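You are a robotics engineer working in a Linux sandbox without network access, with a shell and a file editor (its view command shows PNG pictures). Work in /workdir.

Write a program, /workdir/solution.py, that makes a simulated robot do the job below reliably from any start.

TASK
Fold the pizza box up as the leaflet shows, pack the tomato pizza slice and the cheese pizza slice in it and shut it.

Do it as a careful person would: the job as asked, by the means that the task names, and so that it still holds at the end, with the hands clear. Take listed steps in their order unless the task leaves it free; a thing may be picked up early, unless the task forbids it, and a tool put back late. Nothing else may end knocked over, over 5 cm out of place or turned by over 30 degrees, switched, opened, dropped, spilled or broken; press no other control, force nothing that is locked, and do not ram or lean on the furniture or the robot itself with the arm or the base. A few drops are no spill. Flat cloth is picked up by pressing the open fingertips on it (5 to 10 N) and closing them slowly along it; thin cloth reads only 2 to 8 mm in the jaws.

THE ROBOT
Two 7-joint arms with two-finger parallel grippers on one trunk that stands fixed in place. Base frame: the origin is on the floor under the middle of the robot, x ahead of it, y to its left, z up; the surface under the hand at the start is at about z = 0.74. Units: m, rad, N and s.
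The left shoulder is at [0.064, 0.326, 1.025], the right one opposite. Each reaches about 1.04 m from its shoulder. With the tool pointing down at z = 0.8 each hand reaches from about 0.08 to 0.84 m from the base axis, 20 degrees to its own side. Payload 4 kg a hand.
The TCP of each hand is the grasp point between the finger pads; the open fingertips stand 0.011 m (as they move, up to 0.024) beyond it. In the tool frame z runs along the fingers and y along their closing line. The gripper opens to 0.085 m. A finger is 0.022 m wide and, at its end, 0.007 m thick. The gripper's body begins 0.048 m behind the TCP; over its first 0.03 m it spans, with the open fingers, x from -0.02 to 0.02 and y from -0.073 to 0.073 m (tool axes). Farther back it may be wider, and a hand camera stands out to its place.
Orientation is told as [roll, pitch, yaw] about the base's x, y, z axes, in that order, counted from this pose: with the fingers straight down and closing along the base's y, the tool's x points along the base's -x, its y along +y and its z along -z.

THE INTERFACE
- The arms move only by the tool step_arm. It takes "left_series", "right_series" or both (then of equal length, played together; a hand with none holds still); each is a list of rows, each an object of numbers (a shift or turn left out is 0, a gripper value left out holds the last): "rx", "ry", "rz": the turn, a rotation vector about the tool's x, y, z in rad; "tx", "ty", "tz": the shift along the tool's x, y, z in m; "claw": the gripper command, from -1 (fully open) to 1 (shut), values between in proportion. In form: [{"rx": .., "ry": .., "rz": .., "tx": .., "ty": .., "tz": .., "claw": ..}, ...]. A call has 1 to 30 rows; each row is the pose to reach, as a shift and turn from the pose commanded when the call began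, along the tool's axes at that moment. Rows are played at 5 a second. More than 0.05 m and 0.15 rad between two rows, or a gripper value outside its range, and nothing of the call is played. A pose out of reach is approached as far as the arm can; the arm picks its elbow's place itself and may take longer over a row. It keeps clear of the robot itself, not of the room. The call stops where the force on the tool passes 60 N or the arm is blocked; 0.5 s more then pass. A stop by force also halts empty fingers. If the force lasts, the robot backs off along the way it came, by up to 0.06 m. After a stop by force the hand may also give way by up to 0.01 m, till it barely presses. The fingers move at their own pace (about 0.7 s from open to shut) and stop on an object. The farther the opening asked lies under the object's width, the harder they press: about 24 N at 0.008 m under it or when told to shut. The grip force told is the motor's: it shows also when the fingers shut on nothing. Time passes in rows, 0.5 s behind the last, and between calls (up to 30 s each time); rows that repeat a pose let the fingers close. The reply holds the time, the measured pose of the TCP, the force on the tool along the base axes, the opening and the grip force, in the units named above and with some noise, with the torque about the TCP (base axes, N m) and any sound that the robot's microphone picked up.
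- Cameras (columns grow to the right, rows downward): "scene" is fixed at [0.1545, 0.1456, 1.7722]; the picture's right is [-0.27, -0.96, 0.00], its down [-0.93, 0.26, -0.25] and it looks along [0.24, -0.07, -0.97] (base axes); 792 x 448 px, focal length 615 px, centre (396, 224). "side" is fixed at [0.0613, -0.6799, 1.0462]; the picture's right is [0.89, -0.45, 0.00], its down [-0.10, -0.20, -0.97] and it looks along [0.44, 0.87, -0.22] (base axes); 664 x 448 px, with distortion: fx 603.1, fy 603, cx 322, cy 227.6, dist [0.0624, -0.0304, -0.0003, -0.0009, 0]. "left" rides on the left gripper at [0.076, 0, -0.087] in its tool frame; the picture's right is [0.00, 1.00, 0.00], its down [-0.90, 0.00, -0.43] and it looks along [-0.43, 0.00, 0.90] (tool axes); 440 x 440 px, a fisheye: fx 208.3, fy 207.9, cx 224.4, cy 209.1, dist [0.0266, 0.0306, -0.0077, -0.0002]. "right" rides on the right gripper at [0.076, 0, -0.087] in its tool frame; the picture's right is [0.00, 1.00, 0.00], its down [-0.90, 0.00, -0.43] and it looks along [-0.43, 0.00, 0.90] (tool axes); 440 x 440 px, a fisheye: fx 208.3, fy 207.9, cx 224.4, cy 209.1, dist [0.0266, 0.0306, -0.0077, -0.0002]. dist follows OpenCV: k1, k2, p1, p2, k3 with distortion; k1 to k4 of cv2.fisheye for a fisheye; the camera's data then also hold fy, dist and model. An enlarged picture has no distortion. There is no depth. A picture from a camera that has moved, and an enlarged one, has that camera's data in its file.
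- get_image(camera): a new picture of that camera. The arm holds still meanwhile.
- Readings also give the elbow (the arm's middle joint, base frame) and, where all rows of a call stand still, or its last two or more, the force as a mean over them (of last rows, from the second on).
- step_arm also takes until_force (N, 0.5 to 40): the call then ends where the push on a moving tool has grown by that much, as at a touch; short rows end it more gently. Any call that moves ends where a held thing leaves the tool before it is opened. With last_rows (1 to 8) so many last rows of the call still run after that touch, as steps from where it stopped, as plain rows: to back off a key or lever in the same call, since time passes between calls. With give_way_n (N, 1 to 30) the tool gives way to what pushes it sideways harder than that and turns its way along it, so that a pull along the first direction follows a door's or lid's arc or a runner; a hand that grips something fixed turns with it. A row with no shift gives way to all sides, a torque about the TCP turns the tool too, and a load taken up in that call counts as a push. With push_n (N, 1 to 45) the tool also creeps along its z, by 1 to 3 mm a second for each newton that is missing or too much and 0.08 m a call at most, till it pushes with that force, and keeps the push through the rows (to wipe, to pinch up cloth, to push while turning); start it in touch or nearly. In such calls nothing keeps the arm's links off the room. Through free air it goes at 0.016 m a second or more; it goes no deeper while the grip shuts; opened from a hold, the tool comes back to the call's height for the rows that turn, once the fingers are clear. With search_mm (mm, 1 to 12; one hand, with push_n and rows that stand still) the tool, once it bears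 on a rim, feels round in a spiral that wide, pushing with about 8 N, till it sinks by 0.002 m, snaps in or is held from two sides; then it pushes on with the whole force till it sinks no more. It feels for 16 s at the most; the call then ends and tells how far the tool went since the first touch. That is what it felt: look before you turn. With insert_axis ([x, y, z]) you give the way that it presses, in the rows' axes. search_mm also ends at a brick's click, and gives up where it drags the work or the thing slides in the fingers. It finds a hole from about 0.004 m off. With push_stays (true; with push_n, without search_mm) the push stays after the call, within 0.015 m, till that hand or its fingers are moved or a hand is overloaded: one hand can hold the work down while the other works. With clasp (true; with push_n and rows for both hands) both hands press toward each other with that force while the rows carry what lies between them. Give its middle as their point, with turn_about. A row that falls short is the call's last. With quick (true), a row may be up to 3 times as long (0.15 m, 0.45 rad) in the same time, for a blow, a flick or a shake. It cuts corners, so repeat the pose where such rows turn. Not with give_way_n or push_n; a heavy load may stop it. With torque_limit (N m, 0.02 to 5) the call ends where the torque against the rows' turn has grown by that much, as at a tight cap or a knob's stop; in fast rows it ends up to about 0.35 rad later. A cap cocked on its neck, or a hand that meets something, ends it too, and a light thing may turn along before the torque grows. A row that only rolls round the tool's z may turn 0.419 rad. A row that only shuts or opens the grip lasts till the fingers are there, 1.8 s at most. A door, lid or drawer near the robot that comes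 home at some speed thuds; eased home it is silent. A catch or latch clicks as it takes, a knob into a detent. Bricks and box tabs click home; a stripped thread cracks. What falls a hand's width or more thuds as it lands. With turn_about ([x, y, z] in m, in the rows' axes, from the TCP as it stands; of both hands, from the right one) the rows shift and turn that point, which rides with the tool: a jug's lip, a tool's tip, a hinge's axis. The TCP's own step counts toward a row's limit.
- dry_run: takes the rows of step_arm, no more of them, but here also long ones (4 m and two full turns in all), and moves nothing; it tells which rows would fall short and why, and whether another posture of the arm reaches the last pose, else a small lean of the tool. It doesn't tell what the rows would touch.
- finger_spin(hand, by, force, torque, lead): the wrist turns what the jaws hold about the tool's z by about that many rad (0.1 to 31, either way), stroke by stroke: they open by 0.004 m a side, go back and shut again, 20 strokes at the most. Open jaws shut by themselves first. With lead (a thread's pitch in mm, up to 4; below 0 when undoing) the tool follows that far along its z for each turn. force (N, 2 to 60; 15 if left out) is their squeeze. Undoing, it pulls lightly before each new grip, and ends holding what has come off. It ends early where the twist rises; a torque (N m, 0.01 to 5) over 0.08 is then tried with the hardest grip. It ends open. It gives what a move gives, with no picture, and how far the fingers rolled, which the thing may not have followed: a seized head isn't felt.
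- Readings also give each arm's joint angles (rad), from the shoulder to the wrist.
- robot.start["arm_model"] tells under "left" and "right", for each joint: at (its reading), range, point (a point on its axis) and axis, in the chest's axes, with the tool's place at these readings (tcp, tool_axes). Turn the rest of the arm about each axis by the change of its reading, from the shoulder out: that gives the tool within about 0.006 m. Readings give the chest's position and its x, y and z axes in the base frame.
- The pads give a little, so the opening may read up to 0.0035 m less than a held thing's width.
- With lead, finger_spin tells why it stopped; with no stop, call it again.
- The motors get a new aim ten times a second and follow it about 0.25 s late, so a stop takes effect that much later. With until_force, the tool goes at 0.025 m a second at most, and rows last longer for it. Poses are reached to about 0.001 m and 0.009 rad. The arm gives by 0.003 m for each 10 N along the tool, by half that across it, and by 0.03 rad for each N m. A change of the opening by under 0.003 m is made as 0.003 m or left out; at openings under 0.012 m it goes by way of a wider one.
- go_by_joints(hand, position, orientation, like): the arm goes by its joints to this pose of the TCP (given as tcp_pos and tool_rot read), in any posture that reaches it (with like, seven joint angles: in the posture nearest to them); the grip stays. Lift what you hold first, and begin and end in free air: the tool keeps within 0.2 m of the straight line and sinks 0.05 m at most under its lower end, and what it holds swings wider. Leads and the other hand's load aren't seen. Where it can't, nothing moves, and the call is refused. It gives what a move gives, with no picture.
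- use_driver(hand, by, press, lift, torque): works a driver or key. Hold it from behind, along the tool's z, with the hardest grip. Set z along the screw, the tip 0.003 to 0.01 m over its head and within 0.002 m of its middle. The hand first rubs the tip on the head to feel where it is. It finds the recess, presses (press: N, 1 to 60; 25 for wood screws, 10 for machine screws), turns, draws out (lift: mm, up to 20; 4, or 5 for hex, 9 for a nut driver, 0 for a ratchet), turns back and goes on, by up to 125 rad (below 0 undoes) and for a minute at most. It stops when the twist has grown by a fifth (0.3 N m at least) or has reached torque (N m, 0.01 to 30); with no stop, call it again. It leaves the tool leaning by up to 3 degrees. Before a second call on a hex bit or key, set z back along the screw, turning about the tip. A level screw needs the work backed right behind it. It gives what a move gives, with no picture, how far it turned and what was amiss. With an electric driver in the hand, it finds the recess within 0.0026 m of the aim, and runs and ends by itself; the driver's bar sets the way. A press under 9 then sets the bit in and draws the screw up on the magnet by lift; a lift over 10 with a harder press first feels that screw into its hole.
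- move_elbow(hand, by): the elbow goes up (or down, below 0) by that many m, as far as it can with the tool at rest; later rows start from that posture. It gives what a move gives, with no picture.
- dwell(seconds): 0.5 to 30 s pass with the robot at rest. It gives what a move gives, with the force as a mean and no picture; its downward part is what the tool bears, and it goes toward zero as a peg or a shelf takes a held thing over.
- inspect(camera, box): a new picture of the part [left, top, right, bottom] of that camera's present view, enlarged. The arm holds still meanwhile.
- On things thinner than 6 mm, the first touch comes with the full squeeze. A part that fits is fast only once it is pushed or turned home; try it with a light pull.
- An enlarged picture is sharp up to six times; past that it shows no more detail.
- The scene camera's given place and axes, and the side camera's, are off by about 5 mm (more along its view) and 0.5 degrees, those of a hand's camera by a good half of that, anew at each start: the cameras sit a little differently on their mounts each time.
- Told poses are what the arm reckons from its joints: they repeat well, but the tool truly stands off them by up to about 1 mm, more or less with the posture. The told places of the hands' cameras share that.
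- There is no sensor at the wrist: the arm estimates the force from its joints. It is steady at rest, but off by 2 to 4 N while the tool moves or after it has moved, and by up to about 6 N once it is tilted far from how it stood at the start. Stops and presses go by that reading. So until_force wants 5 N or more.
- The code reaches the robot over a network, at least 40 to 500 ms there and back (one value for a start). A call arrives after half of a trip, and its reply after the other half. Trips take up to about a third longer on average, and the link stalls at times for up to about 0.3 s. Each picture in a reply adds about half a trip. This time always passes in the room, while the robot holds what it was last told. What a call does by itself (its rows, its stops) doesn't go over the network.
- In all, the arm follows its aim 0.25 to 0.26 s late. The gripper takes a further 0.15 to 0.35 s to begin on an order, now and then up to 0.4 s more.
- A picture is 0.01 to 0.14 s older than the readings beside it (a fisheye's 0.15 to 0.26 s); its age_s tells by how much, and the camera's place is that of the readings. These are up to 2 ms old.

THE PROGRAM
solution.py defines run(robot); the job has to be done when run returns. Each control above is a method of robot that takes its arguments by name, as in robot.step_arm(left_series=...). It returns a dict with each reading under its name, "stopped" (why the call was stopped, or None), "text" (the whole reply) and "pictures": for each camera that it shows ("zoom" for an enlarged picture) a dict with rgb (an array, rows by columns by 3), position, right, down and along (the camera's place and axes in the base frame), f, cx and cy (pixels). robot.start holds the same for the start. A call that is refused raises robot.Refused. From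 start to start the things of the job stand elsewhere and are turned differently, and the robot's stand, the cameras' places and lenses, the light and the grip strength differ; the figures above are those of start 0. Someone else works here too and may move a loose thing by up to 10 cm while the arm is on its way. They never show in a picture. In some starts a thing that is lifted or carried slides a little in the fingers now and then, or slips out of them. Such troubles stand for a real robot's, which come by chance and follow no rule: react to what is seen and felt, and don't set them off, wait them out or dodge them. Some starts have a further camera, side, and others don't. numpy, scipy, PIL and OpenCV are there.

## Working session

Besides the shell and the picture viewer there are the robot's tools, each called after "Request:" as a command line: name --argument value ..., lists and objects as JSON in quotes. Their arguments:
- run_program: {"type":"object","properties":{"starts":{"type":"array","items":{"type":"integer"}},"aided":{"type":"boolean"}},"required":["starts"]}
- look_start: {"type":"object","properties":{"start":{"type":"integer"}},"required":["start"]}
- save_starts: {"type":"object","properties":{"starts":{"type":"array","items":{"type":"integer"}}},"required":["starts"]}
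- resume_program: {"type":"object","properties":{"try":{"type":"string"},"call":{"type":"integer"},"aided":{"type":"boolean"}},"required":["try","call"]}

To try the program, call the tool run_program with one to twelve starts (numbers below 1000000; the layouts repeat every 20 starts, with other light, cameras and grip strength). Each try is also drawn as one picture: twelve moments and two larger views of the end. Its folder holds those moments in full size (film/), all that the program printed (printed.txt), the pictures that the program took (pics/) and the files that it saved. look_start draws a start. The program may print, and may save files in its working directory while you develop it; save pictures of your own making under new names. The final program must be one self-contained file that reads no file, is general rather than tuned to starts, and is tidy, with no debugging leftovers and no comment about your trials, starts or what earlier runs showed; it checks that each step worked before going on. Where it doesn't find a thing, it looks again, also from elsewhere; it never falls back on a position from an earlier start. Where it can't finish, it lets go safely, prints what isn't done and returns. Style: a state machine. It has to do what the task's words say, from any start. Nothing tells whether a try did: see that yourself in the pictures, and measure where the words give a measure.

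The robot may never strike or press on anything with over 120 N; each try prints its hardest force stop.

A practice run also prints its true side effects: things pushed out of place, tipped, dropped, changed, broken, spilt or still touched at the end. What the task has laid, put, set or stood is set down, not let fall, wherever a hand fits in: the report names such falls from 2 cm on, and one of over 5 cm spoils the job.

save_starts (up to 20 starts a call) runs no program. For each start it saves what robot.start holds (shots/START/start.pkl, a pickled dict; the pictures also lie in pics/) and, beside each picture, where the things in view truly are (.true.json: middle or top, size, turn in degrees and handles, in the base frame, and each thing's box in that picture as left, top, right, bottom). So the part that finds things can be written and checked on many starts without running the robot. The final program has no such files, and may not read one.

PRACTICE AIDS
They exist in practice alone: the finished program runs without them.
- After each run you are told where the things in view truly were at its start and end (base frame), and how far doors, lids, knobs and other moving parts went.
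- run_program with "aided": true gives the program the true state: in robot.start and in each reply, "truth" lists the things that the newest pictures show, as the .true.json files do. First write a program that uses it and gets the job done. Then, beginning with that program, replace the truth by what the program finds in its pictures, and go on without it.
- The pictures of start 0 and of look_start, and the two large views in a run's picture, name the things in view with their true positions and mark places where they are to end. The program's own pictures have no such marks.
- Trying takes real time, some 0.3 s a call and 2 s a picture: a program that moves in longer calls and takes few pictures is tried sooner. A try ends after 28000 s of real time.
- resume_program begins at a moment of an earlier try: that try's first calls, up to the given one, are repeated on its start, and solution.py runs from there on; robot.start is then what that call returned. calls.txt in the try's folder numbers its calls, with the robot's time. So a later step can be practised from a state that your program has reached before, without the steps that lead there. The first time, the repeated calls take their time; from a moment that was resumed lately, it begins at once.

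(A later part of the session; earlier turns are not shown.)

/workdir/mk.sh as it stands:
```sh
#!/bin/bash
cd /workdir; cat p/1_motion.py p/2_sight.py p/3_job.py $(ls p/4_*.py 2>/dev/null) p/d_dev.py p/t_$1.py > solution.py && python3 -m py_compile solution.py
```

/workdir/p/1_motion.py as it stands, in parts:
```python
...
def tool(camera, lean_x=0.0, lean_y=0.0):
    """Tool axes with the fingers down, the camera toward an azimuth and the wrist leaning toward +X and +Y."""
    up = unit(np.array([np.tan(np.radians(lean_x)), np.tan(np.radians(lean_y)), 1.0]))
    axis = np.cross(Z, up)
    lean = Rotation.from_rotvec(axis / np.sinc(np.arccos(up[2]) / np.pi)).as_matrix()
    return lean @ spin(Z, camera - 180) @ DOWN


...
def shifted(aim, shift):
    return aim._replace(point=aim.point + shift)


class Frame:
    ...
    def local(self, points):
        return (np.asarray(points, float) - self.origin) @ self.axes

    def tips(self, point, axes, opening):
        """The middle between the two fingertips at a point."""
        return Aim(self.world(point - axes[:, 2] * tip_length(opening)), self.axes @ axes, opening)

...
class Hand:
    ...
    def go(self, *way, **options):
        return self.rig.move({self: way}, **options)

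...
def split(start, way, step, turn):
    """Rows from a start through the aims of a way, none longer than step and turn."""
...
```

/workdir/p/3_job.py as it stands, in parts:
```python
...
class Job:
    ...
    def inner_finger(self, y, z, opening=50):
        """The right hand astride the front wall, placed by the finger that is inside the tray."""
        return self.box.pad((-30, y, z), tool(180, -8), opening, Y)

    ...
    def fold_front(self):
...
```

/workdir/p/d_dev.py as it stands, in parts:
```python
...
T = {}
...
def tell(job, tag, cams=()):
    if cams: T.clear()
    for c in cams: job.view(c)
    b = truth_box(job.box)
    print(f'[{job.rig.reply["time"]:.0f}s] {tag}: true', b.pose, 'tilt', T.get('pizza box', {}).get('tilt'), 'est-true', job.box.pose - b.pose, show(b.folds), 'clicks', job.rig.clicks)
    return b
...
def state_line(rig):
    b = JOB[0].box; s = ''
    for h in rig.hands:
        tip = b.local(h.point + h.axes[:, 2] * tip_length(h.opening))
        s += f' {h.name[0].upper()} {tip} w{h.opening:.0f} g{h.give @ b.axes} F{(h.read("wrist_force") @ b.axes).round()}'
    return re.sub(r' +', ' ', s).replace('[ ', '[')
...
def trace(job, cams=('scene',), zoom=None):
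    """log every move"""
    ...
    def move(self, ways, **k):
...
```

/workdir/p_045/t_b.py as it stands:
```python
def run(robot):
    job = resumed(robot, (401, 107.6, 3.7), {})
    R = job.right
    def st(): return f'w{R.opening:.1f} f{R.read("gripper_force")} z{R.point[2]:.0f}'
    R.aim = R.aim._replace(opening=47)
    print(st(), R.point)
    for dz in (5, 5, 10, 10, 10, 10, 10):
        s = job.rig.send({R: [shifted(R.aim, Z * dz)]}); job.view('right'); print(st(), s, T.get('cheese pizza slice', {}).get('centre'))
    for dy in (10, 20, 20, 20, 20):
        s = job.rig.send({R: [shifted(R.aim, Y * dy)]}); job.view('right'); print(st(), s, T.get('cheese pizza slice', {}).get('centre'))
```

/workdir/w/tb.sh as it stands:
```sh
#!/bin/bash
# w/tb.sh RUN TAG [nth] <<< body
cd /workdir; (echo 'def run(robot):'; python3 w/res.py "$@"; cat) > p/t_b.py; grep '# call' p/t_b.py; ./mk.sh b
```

```bash
cd /workdir; cat w/res.py; cat p/t_b.py; grep -n -E "FRONT (hold|pinch_front|roll_front|raise_front|press|seat_tabs:94[345])" runs/062_start29/moves.txt | cut -c1-210 | head -24; grep -E " (37[5-9]|38[0-5])\." runs/062_start29/calls.txt
```

```text
"""python3 w/res.py RUN TAG [nth] -> prints the call after that look and the resumed(...) line"""
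import sys, json, re
run, tag = sys.argv[1], sys.argv[2]; nth = int(sys.argv[3]) if len(sys.argv) > 3 else 0
txt = open(f'/workdir/runs/{run}/printed.txt').read()
mounts = [[float(v) for v in g.split()] for g in re.findall(r'\[([^\]]*)\]', re.findall(r'mounts (.*)', txt)[-1])]
m = re.findall(r'\[(\d+)s\] ' + tag + r' [\d.]+ at \[([^\]]*)\].*\| true (.*)\| off.*clicks (\d+)', txt)[nth]
t = int(m[0]); pose = [float(v) for v in m[1].split()]
names = dict(zip('base fw top in bw lid flap fS fFE fBE fW nS nFE nBE nW'.split(), ['base', 'front wall', 'wall top', 'inner wall', 'back wall', 'lid', 'flap', 'far side', 'far front ear', 'far back ear', 'far wing', 'near side', 'near front ear', 'near back ear', 'near wing']))
folds = {names[k]: float(v) for k, v in (p.split('=') for p in m[2].split()) if abs(float(v)) > 3}
calls = [l.split() for l in open(f'/workdir/runs/{run}/calls.txt')]
call = [c for c in calls if c[0].isdigit() and float(c[1]) < t + 1.0 and c[3] == 'get_image'][-1]
print('# call', call)
print(f'    job = resumed(robot, {pose}, {folds}, {mounts}, {m[3]})')
def run(robot):
# call ['197', '429.6', 's', 'get_image']
    job = resumed(robot, [429.3, 245.9, 7.4], {'front wall': 48.0, 'wall top': 31.0, 'inner wall': 72.0, 'far side': 89.0, 'far front ear': 87.0, 'far back ear': 87.0, 'near side': 90.0, 'near front ear': 88.0, 'near back ear': 87.0}, [[0.2, 0.8, -3.0, -0.2, 0.2, -0.2, 0.7, -0.0, 0.0], [3.3, -0.6, 5.5, -0.4, 0.5, -0.3, -0.7, 0.0, -0.0], [-0.7, -0.6, -1.7, 0.2, -0.1, -0.0, -0.0, 0.0, 0.0]], 0)
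    trace(job)
    job.fold_front()
113:332.5 FRONT hold:737 l L [0. 68.1 74.9] w0 g[-0. -0. -0.1] F[-0. 0. 0.] R [-99.8 -150.5 129.9] w50 g[0.2 -0.4 -0.2] F[1. -0. 0.]  
114:335.8 FRONT hold:739 l L [0. 67.7 9.8] w0 g[0. -0.4 -0.2] F[0. -0. 1.] R [-99.8 -150.5 129.9] w50 g[0.2 -0.4 -0.2] F[1. -1. -0.]  
115:337.6 FRONT press:731 l L [-0. 68.1 2.6] w0 g[-0.1 0.1 10.3] F[-4. 4. 26.] R [-100.1 -150.6 130. ] w50 g[-0.1 -0.5 -0.1] F[1. -1. -0.]  
116:338.4 FRONT press:733 l L [-0. 68. 2.5] w0 g[-0.1 -0. 13.4] F[-6. 5. 33.] R [-100.2 -150.6 130.1] w50 g[-0.2 -0.5 0. ] F[1. -1. -0.]  
117:339.6 FRONT raise_front:906 r L [0.1 68. 2.5] w0 g[-0. -0. 13.4] F[-5. 5. 33.] R [-0.5 -167.9 77.7] w50 g[-0.5 -0.3 0. ] F[-1. -0. -0.]  
122:350.2 FRONT raise_front:908 r L [0.6 68.4 2.7] w0 g[0.5 0.4 13.6] F[-4. 5. 33.] R [-0.1 -159.8 3.3] w51 g[-0. -5. -0.6] F[-0. -9. 1.]  
123:356.8 FRONT raise_front:909 r L [0.8 68.4 2.7] w0 g[0.7 0.4 13.6] F[-4. 5. 33.] R [0.1 -50.9 83.4] w50 g[0.1 -0. 1. ] F[2. -2. 2.]  
124:357.8 FRONT raise_front:909 r L [0.8 68.4 2.7] w0 g[0.7 0.4 13.6] F[-4. 5. 33.] R [-0.6 -42.7 81.4] w50 g[-0.5 -0.1 0.6] F[2. -2. 3.]  
125:360.8 FRONT roll_front:919 r L [0.9 68.2 2.7] w0 g[0.8 0.2 13.6] F[-4. 5. 33.] R [-30.7 -205. 77.8] w50 g[-0.7 0. -0.1] F[0. 0. 0.]  
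126:367.4 FRONT roll_front:920 r L [1. 68. 2.7] w0 g[0.9 0. 13.6] F[-4. 4. 33.] R [-30.7 -74.2 50.3] w51 g[-0.6 0.7 2. ] F[1. -1. 5.]  
127:368.8 FRONT roll_front:920 r L [1.1 68. 2.7] w0 g[1. 0. 13.6] F[-4. 4. 32.] R [-30.8 -72.6 38. ] w43 g[-0.8 0.4 1.8] F[1. 0. 3.]  
128:371.4 FRONT pinch_front:934 r L [1.1 67.9 2.7] w0 g[1. -0.1 13.6] F[-3. 4. 32.] R [-30.4 -71.3 3.8] w37 g[-0.4 0.5 3.7] F[1. 1. 7.]  
129:373.4 FRONT pinch_front:936 r L [0.8 67.8 3.2] w0 g[0. 0. 0.] F[-1. 1. 4.] R [-30.9 -73. 5.1] w36 g[0. 0. 0.] F[-1. 0. 1.] stopped in row 5 (right hand): the held thing left the tool; 
130:374.6 FRONT pinch_front:936 l L [1. 67.7 2.4] w0 g[1. -0.2 13.3] F[-6. 4. 35.] R [-30.9 -72.4 5.3] w36 g[-0. 0.5 0.1] F[1. 0. 0.]  
131:375.4 FRONT pinch_front:936 r L [1.1 67.7 2.4] w0 g[1.1 -0.2 13.3] F[-6. 4. 35.] R [-30.6 -72.1 5.2] w36 g[-0.7 0.4 0. ] F[0. -2. 0.]  
132:376.8 FRONT pinch_front:936 r L [1.2 67.6 2.4] w0 g[1.2 -0.3 13.3] F[-5. 4. 35.] R [-30.3 -74.8 5.3] w30 g[-0.3 0.2 0.1] F[-1. -2. 0.]  
133:378.4 FRONT pinch_front:936 r L [1.4 67.5 2.4] w0 g[1.3 -0.4 13.3] F[-5. 4. 35.] R [-29.9 -77.6 5.1] w25 g[0. 1.5 -0.3] F[2. 1. -1.]  
134:380.6 FRONT pinch_front:936 r L [1.5 67.4 2.4] w0 g[1.4 -0.5 13.3] F[-5. 4. 35.] R [-29.8 -85.4 5.2] w10 g[-0. -2. 0.6] F[-1. -3. 1.]  
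135:383.3 FRONT seat_tabs:944 l L [55.4 -82.2 78.8] w0 g[0.5 -0.2 -1.2] F[-1. 0. 0.] R [-29.3 -82.3 5.1] w9 g[0.6 0.9 0.5] F[1. -0. -1.]  
136:384.5 FRONT seat_tabs:945 l L [55.7 -81.6 57.1] w0 g[0.7 0.4 1.1] F[-0. -2. 5.] R [-29.3 -82.3 5.1] w9 g[0.6 0.9 0.5] F[1. -1. -1.]  
157:422.0 FRONT hold:737 l L [0.6 68.2 74.3] w0 g[0.6 0.2 -0.7] F[1. 1. 0.] R [-99.1 -149.6 129.6] w50 g[0.8 0.4 -0.5] F[0. 0. -0.]  
158:425.4 FRONT hold:739 l L [0.5 67.6 8.8] w0 g[0.6 -0.4 -1.2] F[0. -0. -0.] R [-99.1 -149.6 129.6] w50 g[0.8 0.4 -0.5] F[0. 0. -0.]  
159:427.2 FRONT press:731 l L [1. 67.5 2.5] w0 g[1. -0.4 10.2] F[-4. 3. 27.] R [-99.4 -149.6 129.8] w50 g[0.5 0.3 -0.3] F[0. 0. -0.]  
160:428.0 FRONT press:733 l L [1. 67.5 2.4] w0 g[1. -0.4 12.2] F[-5. 3. 32.] R [-99.5 -149.6 129.8] w50 g[0.4 0.3 -0.3] F[0. 0. -0.]  
174 375.4 s step_arm
175 376.8 s step_arm
176 378.4 s step_arm
177 380.6 s step_arm
178 383.3 s step_arm
179 384.5 s step_arm
```

```bash
cd /workdir; cat > /tmp/body.txt <<'EOF'
    job.rig.move({job.right: [job.right.aim]})
    _pinch = job.pinch_front
    def pinch():
        _pinch(); tell(job, 'pinched', ['scene']); trace(job)
    job.pinch_front = pinch
    job.fold_front()
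EOF
w/tb.sh 062_start29 BACK_EARS < /tmp/body.txt
```

```text
# call ['152', '326.4', 's', 'get_image']
```

Request:
resume_program --try "062_start29" --call 152 --aided true

```text
start 29: the program ran to its end; ended at 416 s after 65 calls; force stops 0; side effects: none; picture: runs/063_start29/film.png
truly, at the start (base frame, m): pizza box middle [0.411, 0.184, 0.741], turned -1.0 degrees; tomato pizza slice middle [0.434, -0.14, 0.757], turned -23.0 degrees; pizza box inside top [0.411, 0.185, 0.743], turned -1.0 degrees; cheese pizza slice middle [0.515, -0.174, 0.757], turned -23.0 degrees; clear pane middle [0.423, -0.3, 0.794], turned 0.0 degrees; pizza box right back ear middle [0.519, 0.291, 0.741], turned to 0.0 degrees (shut 90.0, open 0.0); pizza box back wall middle [0.414, 0.294, 0.741], turned to -0.0 degrees (shut 90.0, open 0.0); pizza box right side middle [0.517, 0.181, 0.741], turned to 0.0 degrees (shut 90.0, open 0.0); pizza board middle [0.475, -0.157, 0.744], turned -113.0 degrees; pizza box right lid wing middle [0.512, 0.401, 0.741], turned to 0.0 degrees (shut 90.0, open 0.0); pizza box lid middle [0.416, 0.4, 0.741], turned to -0.0 degrees (shut 90.0, open 0.0); pizza box left back ear middle [0.308, 0.297, 0.741], turned to 0.0 degrees (shut 90.0, open 0.0); pizza box right front ear middle [0.513, 0.069, 0.741], turned to -0.0 degrees (shut 90.0, open 0.0); pizza box left side middle [0.305, 0.186, 0.741], turned to 0.0 degrees (shut 90.0, open 0.0); pizza box front wall middle [0.408, 0.073, 0.741], turned to -0.0 degrees (shut 90.0, open 0.0); pizza box inner wall middle [0.407, 0.019, 0.741], turned to 0.0 degrees (shut 90.0, open 0.0)
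truly, at the end (base frame, m): pizza box middle [0.41, 0.163, 0.742], turned 3.0 degrees; tomato pizza slice middle [0.434, -0.14, 0.757], turned -23.0 degrees; pizza box inside top [0.41, 0.165, 0.743], turned 3.0 degrees; cheese pizza slice middle [0.515, -0.174, 0.757], turned -23.0 degrees; pizza box left front ear middle [0.362, 0.077, 0.765], turned to 87.8 degrees (shut 90.0, open 0.0); pizza box wall top middle [0.416, 0.048, 0.783], turned to 41.6 degrees (shut 90.0, open 0.0); pizza box inner wall middle [0.415, 0.072, 0.789], turned to 79.1 degrees (shut 90.0, open 0.0); pizza box right back ear middle [0.461, 0.25, 0.766], turned to 88.6 degrees (shut 90.0, open 0.0); pizza box front wall middle [0.415, 0.062, 0.761], turned to 52.5 degrees (shut 90.0, open 0.0); pizza box left side middle [0.329, 0.159, 0.766], turned to 90.5 degrees (shut 90.0, open 0.0); pizza box left back ear middle [0.352, 0.245, 0.765], turned to 88.4 degrees (shut 90.0, open 0.0); pizza box back wall middle [0.404, 0.274, 0.742], turned to -0.0 degrees (shut 90.0, open 0.0); pizza box right side middle [0.492, 0.168, 0.766], turned to 88.9 degrees (shut 90.0, open 0.0); pizza box right front ear middle [0.467, 0.081, 0.766], turned to 86.7 degrees (shut 90.0, open 0.0); pizza box lid middle [0.399, 0.379, 0.741], turned to 0.0 degrees (shut 90.0, open 0.0); pizza box right lid wing middle [0.494, 0.387, 0.742], turned to 0.1 degrees (shut 90.0, open 0.0)
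truly, parts that move: pizza box right back ear turns from 90 (shut) to 0 (open) degrees: 0 at the start, -32.9 to 149.5 on the way, 88.6 at the end; pizza box back wall turns from 90 (shut) to 0 (open) degrees: -0 at the start, -0.8 to 0.2 on the way, -0 at the end; pizza box right side turns from 90 (shut) to 0 (open) degrees: 0 at the start, 0 to 147.9 on the way, 88.9 at the end; pizza box right lid wing turns from 90 (shut) to 0 (open) degrees: 0 at the start, 0 to 0.2 on the way, 0.1 at the end; pizza box lid turns from 90 (shut) to 0 (open) degrees: -0 at the start, -0.2 to 0.1 on the way, 0 at the end; pizza box left back ear turns from 90 (shut) to 0 (open) degrees: 0 at the start, -52.4 to 149.2 on the way, 88.4 at the end; pizza box right front ear turns from 90 (shut) to 0 (open) degrees: -0 at the start, -32.9 to 148.8 on the way, 86.7 at the end; pizza box left side turns from 90 (shut) to 0 (open) degrees: 0 at the start, 0 to 152.8 on the way, 90.5 at the end
9.6 -81.1   5.7] w14 g[0.4 0.9 0.7] F[-0.  0. -0.] | [1.6 1.4] fw=90 top=59 in=116 fS=91 fFE=90 nS=91 nFE=90
393s l [ 56.4 -85.9  50.7] w0 g[ 1.1 -7.1 14.8] F[-2. -7. 30.] R [-30.  -81.7   4.9] w9 g[-0.1  1.5  0.3] F[ 1.  1. -0.] | [1.6 1.4] fw=90 top=60 in=119 fS=91 fFE=90 nS=91 nFE=90
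394s L [ 56.4 -85.7  50.6] w0 g[ 1.1 -7.5 17.7] F[-3. -8. 35.] r [-30.  -81.7   4.8] w9 g[-0.1  1.5  0.2] F[ 2.  2. -0.] | [1.5 2.4] fw=90 top=60 in=119 fS=91 fFE=90 nS=91 nFE=90
396s l [ 56.4 -85.7  50.6] w0 g[ 1.2 -7.4 17.7] F[-3. -8. 35.] R [-29.9 -81.4   5. ] w14 g[0.1 0.6 0. ] F[-0.  1. -1.] | [1.5 2.4] fw=90 top=61 in=115 fS=91 fFE=90 nS=91 nFE=90
397s l [ 56.8 -87.1  49.5] w0 g[ 1.5 -8.8 16.6] F[-2. -9. 32.] R [-30.  -81.9   4.9] w10 g[-0.2  1.3  0.3] F[-0.  2. -1.] | [1.5 2.4] fw=90 top=66 in=114 fS=91 fFE=90 nS=91 nFE=90
399s L [ 56.8 -86.9  49.5] w0 g[ 1.5 -9.2 19.6] F[-3. -9. 37.] r [-30.  -81.9   4.9] w10 g[-0.1  1.3  0.3] F[ 0.  3. -1.] | [1.5 2.4] fw=90 top=66 in=114 fS=91 fFE=90 nS=91 nFE=90
400s l [ 57.2 -86.4  48.9] w0 g[ 1.9 -8.6 19. ] F[-3. -9. 36.] R [-29.9 -81.4   5.1] w13 g[-0.   0.6  0.1] F[ 1.  1. -1.] | [1.5 2.4] fw=91 top=76 in=103 fFE=91 nS=91 nFE=91
402s l [ 57.3 -86.2  48.7] w0 g[ 2.  -8.5 18.8] F[-3. -9. 36.] R [-29.3 -81.8   4.9] w10 g[0.5 1.5 0.3] F[ 2.  3. -1.] | [1.5 2.4] fw=90 top=77 in=103 fFE=90 nS=91 nFE=90
403s L [ 57.3 -86.2  48.7] w0 g[ 2.  -8.5 18.8] F[-3. -8. 36.] r [-29.3 -81.8   4.9] w10 g[0.5 1.5 0.3] F[ 2.  3. -1.] | [1.5 2.4] fw=90 top=77 in=103 fFE=90 nS=91 nFE=90
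405s l [ 57.4 -85.8  48.6] w0 g[ 2.1 -8.1 18.7] F[-3. -8. 36.] R [-29.6 -81.9   5.1] w13 g[ 0.3 -0.   0.1] F[ 1. -0. -0.] | [1.5 2.4] fw=90 top=78 in=100 fFE=91 nS=91 nFE=90
407s L [ 55.6 -81.9  99.2] w0 g[ 0.6  0.2 -0.8] F[ 1.  0. -1.] r [-29.3 -81.7   5. ] w14 g[0.6 0.2 0. ] F[ 2. -0.  1.] | [-4.5  3.3] fw=90 top=66 in=110 fFE=90 nS=91 nFE=90
409s l [ 55.6 -82.   99.3] w0 g[ 0.6  0.1 -0.7] F[ 1.  0. -1.] R [-29.5 -82.6   6. ] w30 g[ 0.4  0.3 -0.1] F[ 2. -0. -1.] | [-3.3 -4.7] fw=88 top=55 in=101 nS=91
410s l [ 55.6 -81.9  99.3] w0 g[ 0.6  0.1 -0.7] F[ 1.  0. -1.] R [-29.7 -89.2  20.1] w80 g[ 0.4  0.8 -0.1] F[ 1. -1. -0.] | [-3.1 -8.7] fw=52 top=42 in=79
414s l [ 55.6 -82.   99.3] w0 g[ 0.6  0.1 -0.7] F[ 0.  0. -1.] R [ -99.7 -150.   130.2] w50 g[ 0.2 -0.   0.1] F[ 1. -1.  0.] | [-3.1 -8.7] fw=52 top=42 in=79
416s L [ 30.2 100.1 159.3] w0 g[ 0.1  0.2 -0.7] F[ 1. -1.  0.] r [ -99.3 -149.9  130. ] w50 g[ 0.7 -0.  -0.1] F[ 2. -1. -0.] | [-3.1 -8.7] fw=52 top=42 in=79
```

```bash
cd /workdir; head -14 runs/063_start29/printed.txt | cut -c1-230; ls runs/063_start29/pics | head -30 | tr '\n' ' '; python3 - <<'EOF'
import json
for l in list(open('/workdir/runs/063_start29/views.jsonl'))[1:12]:
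    d=json.loads(l); T={e['name']:e for e in d['truth']}
    if 'pizza box' in T: print(d['camera'], T['pizza box'], {k[10:]:(v.get('centre'),v.get('axis')) for k,v in T.items() if k in('pizza box front wall',)})
EOF
```

```text
   glance 0.78 [ 0.1  0.8 -0. ] true-est [ 1.6 -0.6 -0.3]
   press left depth 13.0 F [-4.4  3.9 33.3] give [ 0.1  0.8 12.4]
   lift right 11.9/18N 9.3/16N box [1.6 0.4] in=12
[380s] pinched: true [416. 169.  -2.] tilt 0 est-true [-2.6  2.6  0.3] fw=91 top=50 in=125 fS=90 fFE=90 fBE=89 nS=90 nFE=90 nBE=89 clicks 0
383s L [ 55.5 -82.4  78.4] w0 g[ 0.6 -0.4 -1.6] F[-1. -0.  0.] r [-29.6 -81.1   4.7] w9 g[0.3 2.1 0.1] F[ 2. -0. -1.] | [2.5 2.5] fw=91 top=58 in=121 fFE=90 nS=91 nFE=90
385s L [ 55.1 -82.4  56.7] w0 g[ 0.1 -0.3  0.7] F[-1. -2.  4.] r [-29.7 -81.    4.7] w9 g[0.2 2.2 0.1] F[ 2. -0. -1.] | [2.5 2.5] fw=91 top=58 in=121 fFE=90 nS=91 nFE=90
387s l [ 55.1 -82.7  56.4] w0 g[ 0.1 -0.6  0.4] F[-1. -2.  4.] R [-29.7 -81.6   4.7] w9 g[0.2 1.6 0.1] F[ 1.  1. -0.] | [1.5 2.4] fw=91 top=59 in=121 fFE=90 nS=91 nFE=90
389s L [ 56.2 -86.1  50.8] w0 g[ 0.9 -7.3 14.9] F[-3. -7. 30.] r [-29.7 -81.9   4.6] w9 g[0.2 1.3 0. ] F[ 1.  2. -0.] | [1.6 1.4] fw=91 top=59 in=120 fS=91 fFE=90 nS=91 nFE=90
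391s l [ 56.3 -85.9  50.8] w0 g[ 1.  -7.2 14.9] F[-2. -7. 30.] R [-29.6 -81.1   5.7] w14 g[0.4 0.9 0.7] F[-0.  0. -0.] | [1.6 1.4] fw=90 top=59 in=116 fS=91 fFE=90 nS=91 nFE=90
393s l [ 56.4 -85.9  50.7] w0 g[ 1.1 -7.1 14.8] F[-2. -7. 30.] R [-30.  -81.7   4.9] w9 g[-0.1  1.5  0.3] F[ 1.  1. -0.] | [1.6 1.4] fw=90 top=60 in=119 fS=91 fFE=90 nS=91 nFE=90
394s L [ 56.4 -85.7  50.6] w0 g[ 1.1 -7.5 17.7] F[-3. -8. 35.] r [-30.  -81.7   4.8] w9 g[-0.1  1.5  0.2] F[ 2.  2. -0.] | [1.5 2.4] fw=90 top=60 in=119 fS=91 fFE=90 nS=91 nFE=90
396s l [ 56.4 -85.7  50.6] w0 g[ 1.2 -7.4 17.7] F[-3. -8. 35.] R [-29.9 -81.4   5. ] w14 g[0.1 0.6 0. ] F[-0.  1. -1.] | [1.5 2.4] fw=90 top=61 in=115 fS=91 fFE=90 nS=91 nFE=90
397s l [ 56.8 -87.1  49.5] w0 g[ 1.5 -8.8 16.6] F[-2. -9. 32.] R [-30.  -81.9   4.9] w10 g[-0.2  1.3  0.3] F[-0.  2. -1.] | [1.5 2.4] fw=90 top=66 in=114 fS=91 fFE=90 nS=91 nFE=90
399s L [ 56.8 -86.9  49.5] w0 g[ 1.5 -9.2 19.6] F[-3. -9. 37.] r [-30.  -81.9   4.9] w10 g[-0.1  1.3  0.3] F[ 0.  3. -1.] | [1.5 2.4] fw=90 top=66 in=114 fS=91 fFE=90 nS=91 nFE=90
185_right.json 185_right.png 189_left.json 189_left.png 199_scene.json 199_scene.png 214_scene.json 214_scene.png 216_scene.json 216_scene.png 218_scene.json 218_scene.png 220_scene.json 220_scene.png 222_scene.json 222_scene.png 224_scene.json 224_scene.png 226_scene.json 226_scene.png 228_scene.json 228_scene.png 230_scene.json 230_scene.png 232_scene.json 232_scene.png 234_scene.json 234_scene.png 236_scene.json 236_scene.png scene {'name': 'pizza box', 'centre': [0.415, 0.172, 0.741], 'size': [0.163, 0.173, 0.003], 'yaw': -2.0, 'tilt': 0, 'foot_top_z': [0.74, 0.743]} {'front wall': ([0.411, 0.061, 0.742], [-1.0, 0.04, 0.0])}
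scene {'name': 'pizza box', 'centre': [0.416, 0.169, 0.741], 'size': [0.163, 0.173, 0.003], 'yaw': -2.0, 'tilt': 0, 'foot_top_z': [0.74, 0.743]} {'front wall': ([0.414, 0.083, 0.766], [-1.0, 0.03, 0.0])}
scene {'name': 'pizza box', 'centre': [0.416, 0.174, 0.742], 'size': [0.163, 0.173, 0.003], 'yaw': -2.0, 'tilt': 1, 'foot_top_z': [0.74, 0.745]} {'front wall': ([0.413, 0.087, 0.766], [-1.0, 0.03, 0.0])}
scene {'name': 'pizza box', 'centre': [0.416, 0.174, 0.742], 'size': [0.163, 0.173, 0.003], 'yaw': -2.0, 'tilt': 1, 'foot_top_z': [0.74, 0.744]} {'front wall': ([0.413, 0.087, 0.766], [-1.0, 0.03, 0.0])}
scene {'name': 'pizza box', 'centre': [0.415, 0.174, 0.742], 'size': [0.163, 0.173, 0.003], 'yaw': -1.0, 'tilt': 1, 'foot_top_z': [0.74, 0.745]} {'front wall': ([0.413, 0.087, 0.766], [-1.0, 0.03, 0.0])}
scene {'name': 'pizza box', 'centre': [0.415, 0.173, 0.742], 'size': [0.163, 0.173, 0.003], 'yaw': -1.0, 'tilt': 0, 'foot_top_z': [0.74, 0.743]} {'front wall': ([0.413, 0.087, 0.766], [-1.0, 0.02, 0.0])}
scene {'name': 'pizza box', 'centre': [0.415, 0.173, 0.742], 'size': [0.163, 0.173, 0.003], 'yaw': -1.0, 'tilt': 0, 'foot_top_z': [0.74, 0.743]} {'front wall': ([0.413, 0.087, 0.766], [-1.0, 0.02, 0.0])}
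scene {'name': 'pizza box', 'centre': [0.415, 0.173, 0.742], 'size': [0.163, 0.173, 0.003], 'yaw': -1.0, 'tilt': 0, 'foot_top_z': [0.74, 0.743]} {'front wall': ([0.413, 0.087, 0.766], [-1.0, 0.02, 0.0])}
scene {'name': 'pizza box', 'centre': [0.415, 0.174, 0.742], 'size': [0.163, 0.173, 0.003], 'yaw': -1.0, 'tilt': 0, 'foot_top_z': [0.74, 0.743]} {'front wall': ([0.413, 0.087, 0.766], [-1.0, 0.02, 0.0])}
scene {'name': 'pizza box', 'centre': [0.415, 0.174, 0.742], 'size': [0.163, 0.173, 0.003], 'yaw': -1.0, 'tilt': 0, 'foot_top_z': [0.74, 0.743]} {'front wall': ([0.414, 0.087, 0.766], [-1.0, 0.02, 0.0])}
scene {'name': 'pizza box', 'centre': [0.415, 0.174, 0.742], 'size': [0.163, 0.173, 0.003], 'yaw': -1.0, 'tilt': 0, 'foot_top_z': [0.74, 0.743]} {'front wall': ([0.414, 0.087, 0.766], [-1.0, 0.02, 0.0])}
```

```bash
cd /workdir; cat > /tmp/body.txt <<'EOF'
    job.rig.move({job.right: [job.right.aim]})
    def seat():
        left, right = job.left, job.right
        def top(y, z): return job.box.tips((55, y, z), tool(0, 15), 0)
        left.go(shifted(left.aim, Z * 20), shifted(left.aim, Z * 115), top(-40, 100), top(-82, 80))
        for off, comp in ((3, 4.5), (4.5, 4.5), (1.5, 4.5), (3, 6.5), (6, 4.5), (0, 4.5), (3, 2.5)):
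            right.go(job.inner_finger(-83.2, 5, 0), rest=4)
            wall = job.box.local(right.point)[1]
            left.go(top(wall + off, 62), top(wall + off, 56), step=10, rest=1)
            a = state_line(job.rig)
            left.go(top(wall + off + comp, 34), step=3, rest=1)
            print(off, comp, f'wall {wall:.1f}', a[:45], '\n      ', state_line(job.rig)); tell(job, '      ', ['scene'])
            left.go(top(wall + off, 56), top(wall + off, 62), step=5)
        raise SystemExit
    job.seat_tabs = seat
    try: job.fold_front()
    except SystemExit: pass
EOF
w/tb.sh 062_start29 BACK_EARS < /tmp/body.txt
```

```text
# call ['152', '326.4', 's', 'get_image']
```

Request:
resume_program --try "062_start29" --call 152 --aided true

```text
start 29: the program ran to its end; ended at 431 s after 60 calls; force stops 0; side effects: carry is still touched; carry front is still touched; carry inner is still touched; picture: runs/064_start29/film.png
truly, at the start (base frame, m): pizza box middle [0.411, 0.184, 0.741], turned -1.0 degrees; tomato pizza slice middle [0.434, -0.14, 0.757], turned -23.0 degrees; pizza box inside top [0.411, 0.185, 0.743], turned -1.0 degrees; cheese pizza slice middle [0.515, -0.174, 0.757], turned -23.0 degrees; clear pane middle [0.423, -0.3, 0.794], turned 0.0 degrees; pizza box right back ear middle [0.519, 0.291, 0.741], turned to 0.0 degrees (shut 90.0, open 0.0); pizza box back wall middle [0.414, 0.294, 0.741], turned to -0.0 degrees (shut 90.0, open 0.0); pizza box right side middle [0.517, 0.181, 0.741], turned to 0.0 degrees (shut 90.0, open 0.0); pizza board middle [0.475, -0.157, 0.744], turned -113.0 degrees; pizza box right lid wing middle [0.512, 0.401, 0.741], turned to 0.0 degrees (shut 90.0,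 open 0.0); pizza box lid middle [0.416, 0.4, 0.741], turned to -0.0 degrees (shut 90.0, open 0.0); pizza box left back ear middle [0.308, 0.297, 0.741], turned to 0.0 degrees (shut 90.0, open 0.0); pizza box right front ear middle [0.513, 0.069, 0.741], turned to -0.0 degrees (shut 90.0, open 0.0); pizza box left side middle [0.305, 0.186, 0.741], turned to 0.0 degrees (shut 90.0, open 0.0); pizza box front wall middle [0.408, 0.073, 0.741], turned to -0.0 degrees (shut 90.0, open 0.0); pizza box inner wall middle [0.407, 0.019, 0.741], turned to 0.0 degrees (shut 90.0, open 0.0)
truly, at the end (base frame, m): pizza box middle [0.415, 0.172, 0.742], turned -1.0 degrees; tomato pizza slice middle [0.434, -0.14, 0.757], turned -23.0 degrees; pizza box inside top [0.415, 0.173, 0.743], turned -1.0 degrees; cheese pizza slice middle [0.515, -0.174, 0.757], turned -23.0 degrees; pizza box left front ear middle [0.361, 0.09, 0.765], turned to 89.6 degrees (shut 90.0, open 0.0); pizza box inner wall middle [0.413, 0.092, 0.768], turned to 108.0 degrees (shut 90.0, open 0.0); pizza box front wall middle [0.413, 0.085, 0.766], turned to 90.0 degrees (shut 90.0, open 0.0); pizza box wall top middle [0.413, 0.089, 0.791], turned to 72.3 degrees (shut 90.0, open 0.0); pizza box right front ear middle [0.465, 0.087, 0.765], turned to 89.6 degrees (shut 90.0, open 0.0); pizza box left side middle [0.334, 0.174, 0.766], turned to 90.5 degrees (shut 90.0, open 0.0); pizza box right side middle [0.496, 0.17, 0.766], turned to 90.4 degrees (shut 90.0, open 0.0); pizza box left back ear middle [0.363, 0.257, 0.765], turned to 88.6 degrees (shut 90.0, open 0.0); pizza box right back ear middle [0.471, 0.254, 0.765], turned to 88.8 degrees (shut 90.0, open 0.0); pizza box back wall middle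 [0.418, 0.283, 0.742], turned to 0.0 degrees (shut 90.0, open 0.0); leaflet middle [0.713, 0.039, 0.873], turned -88.0 degrees; pizza board middle [0.475, -0.157, 0.744], turned -113.0 degrees
truly, parts that move: pizza box right back ear turns from 90 (shut) to 0 (open) degrees: 0 at the start, 0 to 88.9 on the way, 88.8 at the end; pizza box back wall turns from 90 (shut) to 0 (open) degrees: -0 at the start, -0.8 to 0.2 on the way, 0 at the end; pizza box right side turns from 90 (shut) to 0 (open) degrees: 0 at the start, 0 to 90.5 on the way, 90.4 at the end; pizza box right lid wing turns from 90 (shut) to 0 (open) degrees: 0 at the start, 0 to 0.1 on the way, 0.1 at the end; pizza box lid turns from 90 (shut) to 0 (open) degrees: -0 at the start, -0.2 to -0 on the way, -0.2 at the end; pizza box left back ear turns from 90 (shut) to 0 (open) degrees: 0 at the start, 0 to 88.7 on the way, 88.6 at the end; pizza box right front ear turns from 90 (shut) to 0 (open) degrees: -0 at the start, -0 to 90.1 on the way, 89.6 at the end; pizza box left side turns from 90 (shut) to 0 (open) degrees: 0 at the start, 0 to 90.6 on the way, 90.5 at the end
   glance 0.80 [0.1 0.6 0. ] true-est [ 1.6 -0.6 -0.3]
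   press left depth 13.2 F [-4.5  4.2 33.3] give [ 0.6  0.6 12.8]
   lift right 11.8/17N 9.8/16N box [1.6 0.4] in=10
3 4.5 wall -83.6  L [55.5 -80.4 57.6] w0 g[0.5 0.1 1.6] F[1. - 
        L [55.6 -80.2 56.4] w0 g[0.3 -4. 22.5] F[-7. -2. 43.] R [-30.8 -83.8 4.3] w9 g[-0.7 -0.5 -0.3] F[5. 1. 1.]
[386s]       : true [415. 171.  -2.] tilt 0 est-true [-1.6  0.6  0.3] fw=90 top=61 in=118 fS=90 fFE=90 fBE=89 nS=91 nFE=90 nBE=89 clicks 0
4.5 4.5 wall -83.5  L [55.7 -78.6 57.1] w0 g[0.7 0.3 1.1] F[-1.  
        L [56.1 -78.6 55.8] w0 g[0.8 -4. 21.9] F[-8. 1. 42.] R [-30.8 -83.8 4.3] w9 g[-0.7 -0.6 -0.3] F[3. 0. 0.]
[393s]       : true [415. 171.  -2.] tilt 0 est-true [-1.6  0.6  0.3] fw=90 top=64 in=116 fS=90 fFE=90 fBE=89 nS=91 nFE=90 nBE=89 clicks 0
1.5 4.5 wall -83.5  L [55.6 -81.8 57.2] w0 g[0.6 0.1 1.2] F[1. - 
        L [56. -82. 55.3] w0 g[0.7 -4.4 21.4] F[-5. 0. 41.] R [-31. -83.7 4.4] w9 g[-0.9 -0.5 -0.2] F[3. 2. -1.]
[400s]       : true [415. 171.  -2.] tilt 0 est-true [-1.6  0.6  0.3] fw=90 top=64 in=116 fS=90 fFE=90 fBE=89 nS=91 nFE=90 nBE=89 clicks 0
3 6.5 wall -83.6  L [55.3 -80.6 56.9] w0 g[0.3 0. 0.9] F[1. -0 
        L [55.7 -80. 55.9] w0 g[0.4 -5.8 22. ] F[-7. -2. 44.] R [-30.8 -83.7 4.4] w9 g[-0.7 -0.4 -0.2] F[3. 1. -1.]
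[407s]       : true [415. 171.  -2.] tilt 0 est-true [-1.6  0.6  0.3] fw=90 top=66 in=114 fS=90 fFE=90 fBE=89 nS=91 nFE=90 nBE=89 clicks 0
6 4.5 wall -83.5  L [56. -77.2 57.1] w0 g[1. 0.3 1.1] F[0. 0.  
        L [56.2 -76.9 55.6] w0 g[0.9 -3.7 21.7] F[-6. 1. 44.] R [-30.7 -83.7 4.4] w9 g[-0.7 -0.5 -0.2] F[4. 1. -2.]
[414s]       : true [415. 171.  -2.] tilt 0 est-true [-1.6  0.6  0.3] fw=90 top=69 in=111 fS=90 fFE=90 fBE=89 nS=90 nFE=90 nBE=89 clicks 0
0 4.5 wall -83.6  L [56. -83.2 56.2] w0 g[1. 0.3 0.2] F[-1. -0 
        L [56.2 -82.9 54.6] w0 g[0.9 -3.8 20.7] F[-7. 1. 41.] R [-30.7 -83.7 4.4] w9 g[-0.7 -0.5 -0.2] F[3. 0. -1.]
[422s]       : true [415. 172.  -1.] tilt 0 est-true [-1.6 -0.4 -0.7] fw=90 top=71 in=109 fS=90 fFE=90 fBE=89 nS=90 nFE=90 nBE=89 clicks 0
3 2.5 wall -83.7  L [56.3 -80. 56.5] w0 g[1.3 0.6 0.5] F[0. -2 
        L [56.5 -81. 55.2] w0 g[1.3 -2.8 21.3] F[-8. 1. 43.] R [-30.8 -83.7 4.4] w9 g[-0.8 -0.5 -0.2] F[2. -0. 0.]
[429s]       : true [415. 172.  -1.] tilt 0 est-true [-1.6 -0.4 -0.7] fw=90 top=72 in=108 bw=-1 fS=90 fFE=90 fBE=89 nS=90 nFE=90 nBE=89 clicks 0
```

```bash
cd /workdir; python3 - <<'EOF'
import re,glob
for d in sorted(glob.glob('runs/062_*')):
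    out=[];cur=[]
    for l in open(d+'/printed.txt'):
        m=re.match(r'\s+glance ([\d.]+) \[([^\]]*)\]',l)
        if m: cur.append(m.group(1)+'/%.0f'%max(abs(float(v)) for v in m.group(2).split()))
        m=re.match(r'\[\d+s\] (\w+) ([\d.]+)',l)
        if m and cur: out.append(m.group(1)[:6]+':'+','.join(cur)+'>'+m.group(2)); cur=[]
    print(d[-2:],' '.join(out))
EOF
ls w
```

```text
27 PLACE:0.50/0,0.55/0>0.86 PLACE:0.56/0,0.55/1>0.86 FAR_SI:0.54/0>0.85 NEAR_S:0.61/0>0.88 FRONT_:0.58/0>0.90 BACK_E:0.40/0>0.92 FRONT:0.81/1>0.91 PLACE:0.86/1>0.91 BACK:0.85/1>0.84 FAR_WI:0.65/2>0.81 NEAR_W:0.59/0>0.77 FLAP:0.54/0>0.76 PACK:0.85/1>0.76 PACK:0.83/1>0.75 SHUT:0.60/1>0.99
28 FAR_SI:0.54/1>0.91 FAR_SI:0.55/0>0.94 NEAR_S:0.65/0>0.93 FRONT_:0.60/1>0.96 BACK_E:0.46/0>0.96 FRONT:0.83/0>0.96 PLACE:0.84/2>0.96 BACK:0.83/1>0.86 FAR_WI:0.65/1>0.85 NEAR_W:0.61/0>0.82 FLAP:0.49/1>0.77 PACK:0.83/2>0.78 PACK:0.83/1>0.77 SHUT:0.65/1>0.99
29 PLACE:0.50/1,0.59/0>0.96 FAR_SI:0.55/0>0.95 NEAR_S:0.64/0>0.97 FRONT_:0.61/2>0.99 BACK_E:0.48/1>0.99 FRONT:0.84/0>1.00 FRONT:0.81/0>1.00 PLACE:0.85/2>0.99 BACK:0.86/2>0.88 FAR_WI:0.64/2>0.86 NEAR_W:0.60/2>0.83 FLAP:0.52/0>0.80 PACK:0.69/3>0.80 PACK:0.71/2>0.80 SHUT:0.63/1>1.00
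32 PLACE:0.43/0,0.54/1>0.89 PLACE:0.57/0,0.56/1>0.90 FAR_SI:0.54/0>0.92 NEAR_S:0.66/0>0.93 FRONT_:0.61/0>0.94 BACK_E:0.46/0>0.94 FRONT:0.89/0>0.95 FRONT:0.86/0>0.94 PLACE:0.84/1>0.92 BACK:0.73/1>0.86 FAR_WI:0.66/0>0.80 NEAR_W:0.51/0>0.82 FLAP:0.53/1>0.81 PACK:0.82/2>0.79 PACK:0.83/2>0.77 SHUT:0.70/1>1.00
33 PLACE:0.46/1,0.56/1>0.96 PLACE:0.55/0,0.58/0>0.97 FAR_SI:0.56/0>0.96 NEAR_S:0.65/1>0.95 FRONT_:0.60/1>0.95 BACK_E:0.49/1>0.99 FRONT:0.86/0>1.00 PLACE:0.84/1>1.00 BACK:0.83/1>0.84 FAR_WI:0.59/1>0.85 NEAR_W:0.56/2>0.87 FLAP:0.46/1>0.85 PACK:0.82/1>0.82 PACK:0.81/1>0.84 SHUT:0.60/1>0.99
34 PLACE:0.54/0,0.60/1>0.94 FAR_SI:0.56/0>0.96 NEAR_S:0.67/0>0.98 FRONT_:0.59/0>0.99 BACK_E:0.47/0>0.99 FRONT:0.81/1>0.99 PLACE:0.83/2>1.00 BACK:0.83/1>0.90 FAR_WI:0.67/0>0.87 NEAR_W:0.58/1>0.85 FLAP:0.51/0>0.79 PACK:0.84/1>0.80 PACK:0.85/1>0.80 SHUT:0.58/1>1.00
a.png
all0.png
all1.png
b.png
dev.py
e1.py
e10.py
e11.py
e12.py
e13.py
e14.py
e15.py
e16.py
e17.py
e18.py
e19.py
e2.py
e3.py
e4.py
e5.py
e6.py
e7.py
e8.py
e9.py
fake.py
geo.py
k1.py
k2.py
lay.py
lib.py
m1.py
m2.py
mont.py
res.py
st.py
sub.py
t1.py
t2.py
tb.sh
util.py
v1.py
v10.py
v11.py
v12.py
v13.py
v2.py
v3.py
v4.py
v5.py
v6.py
v7.py
v8.py
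v9.py
```

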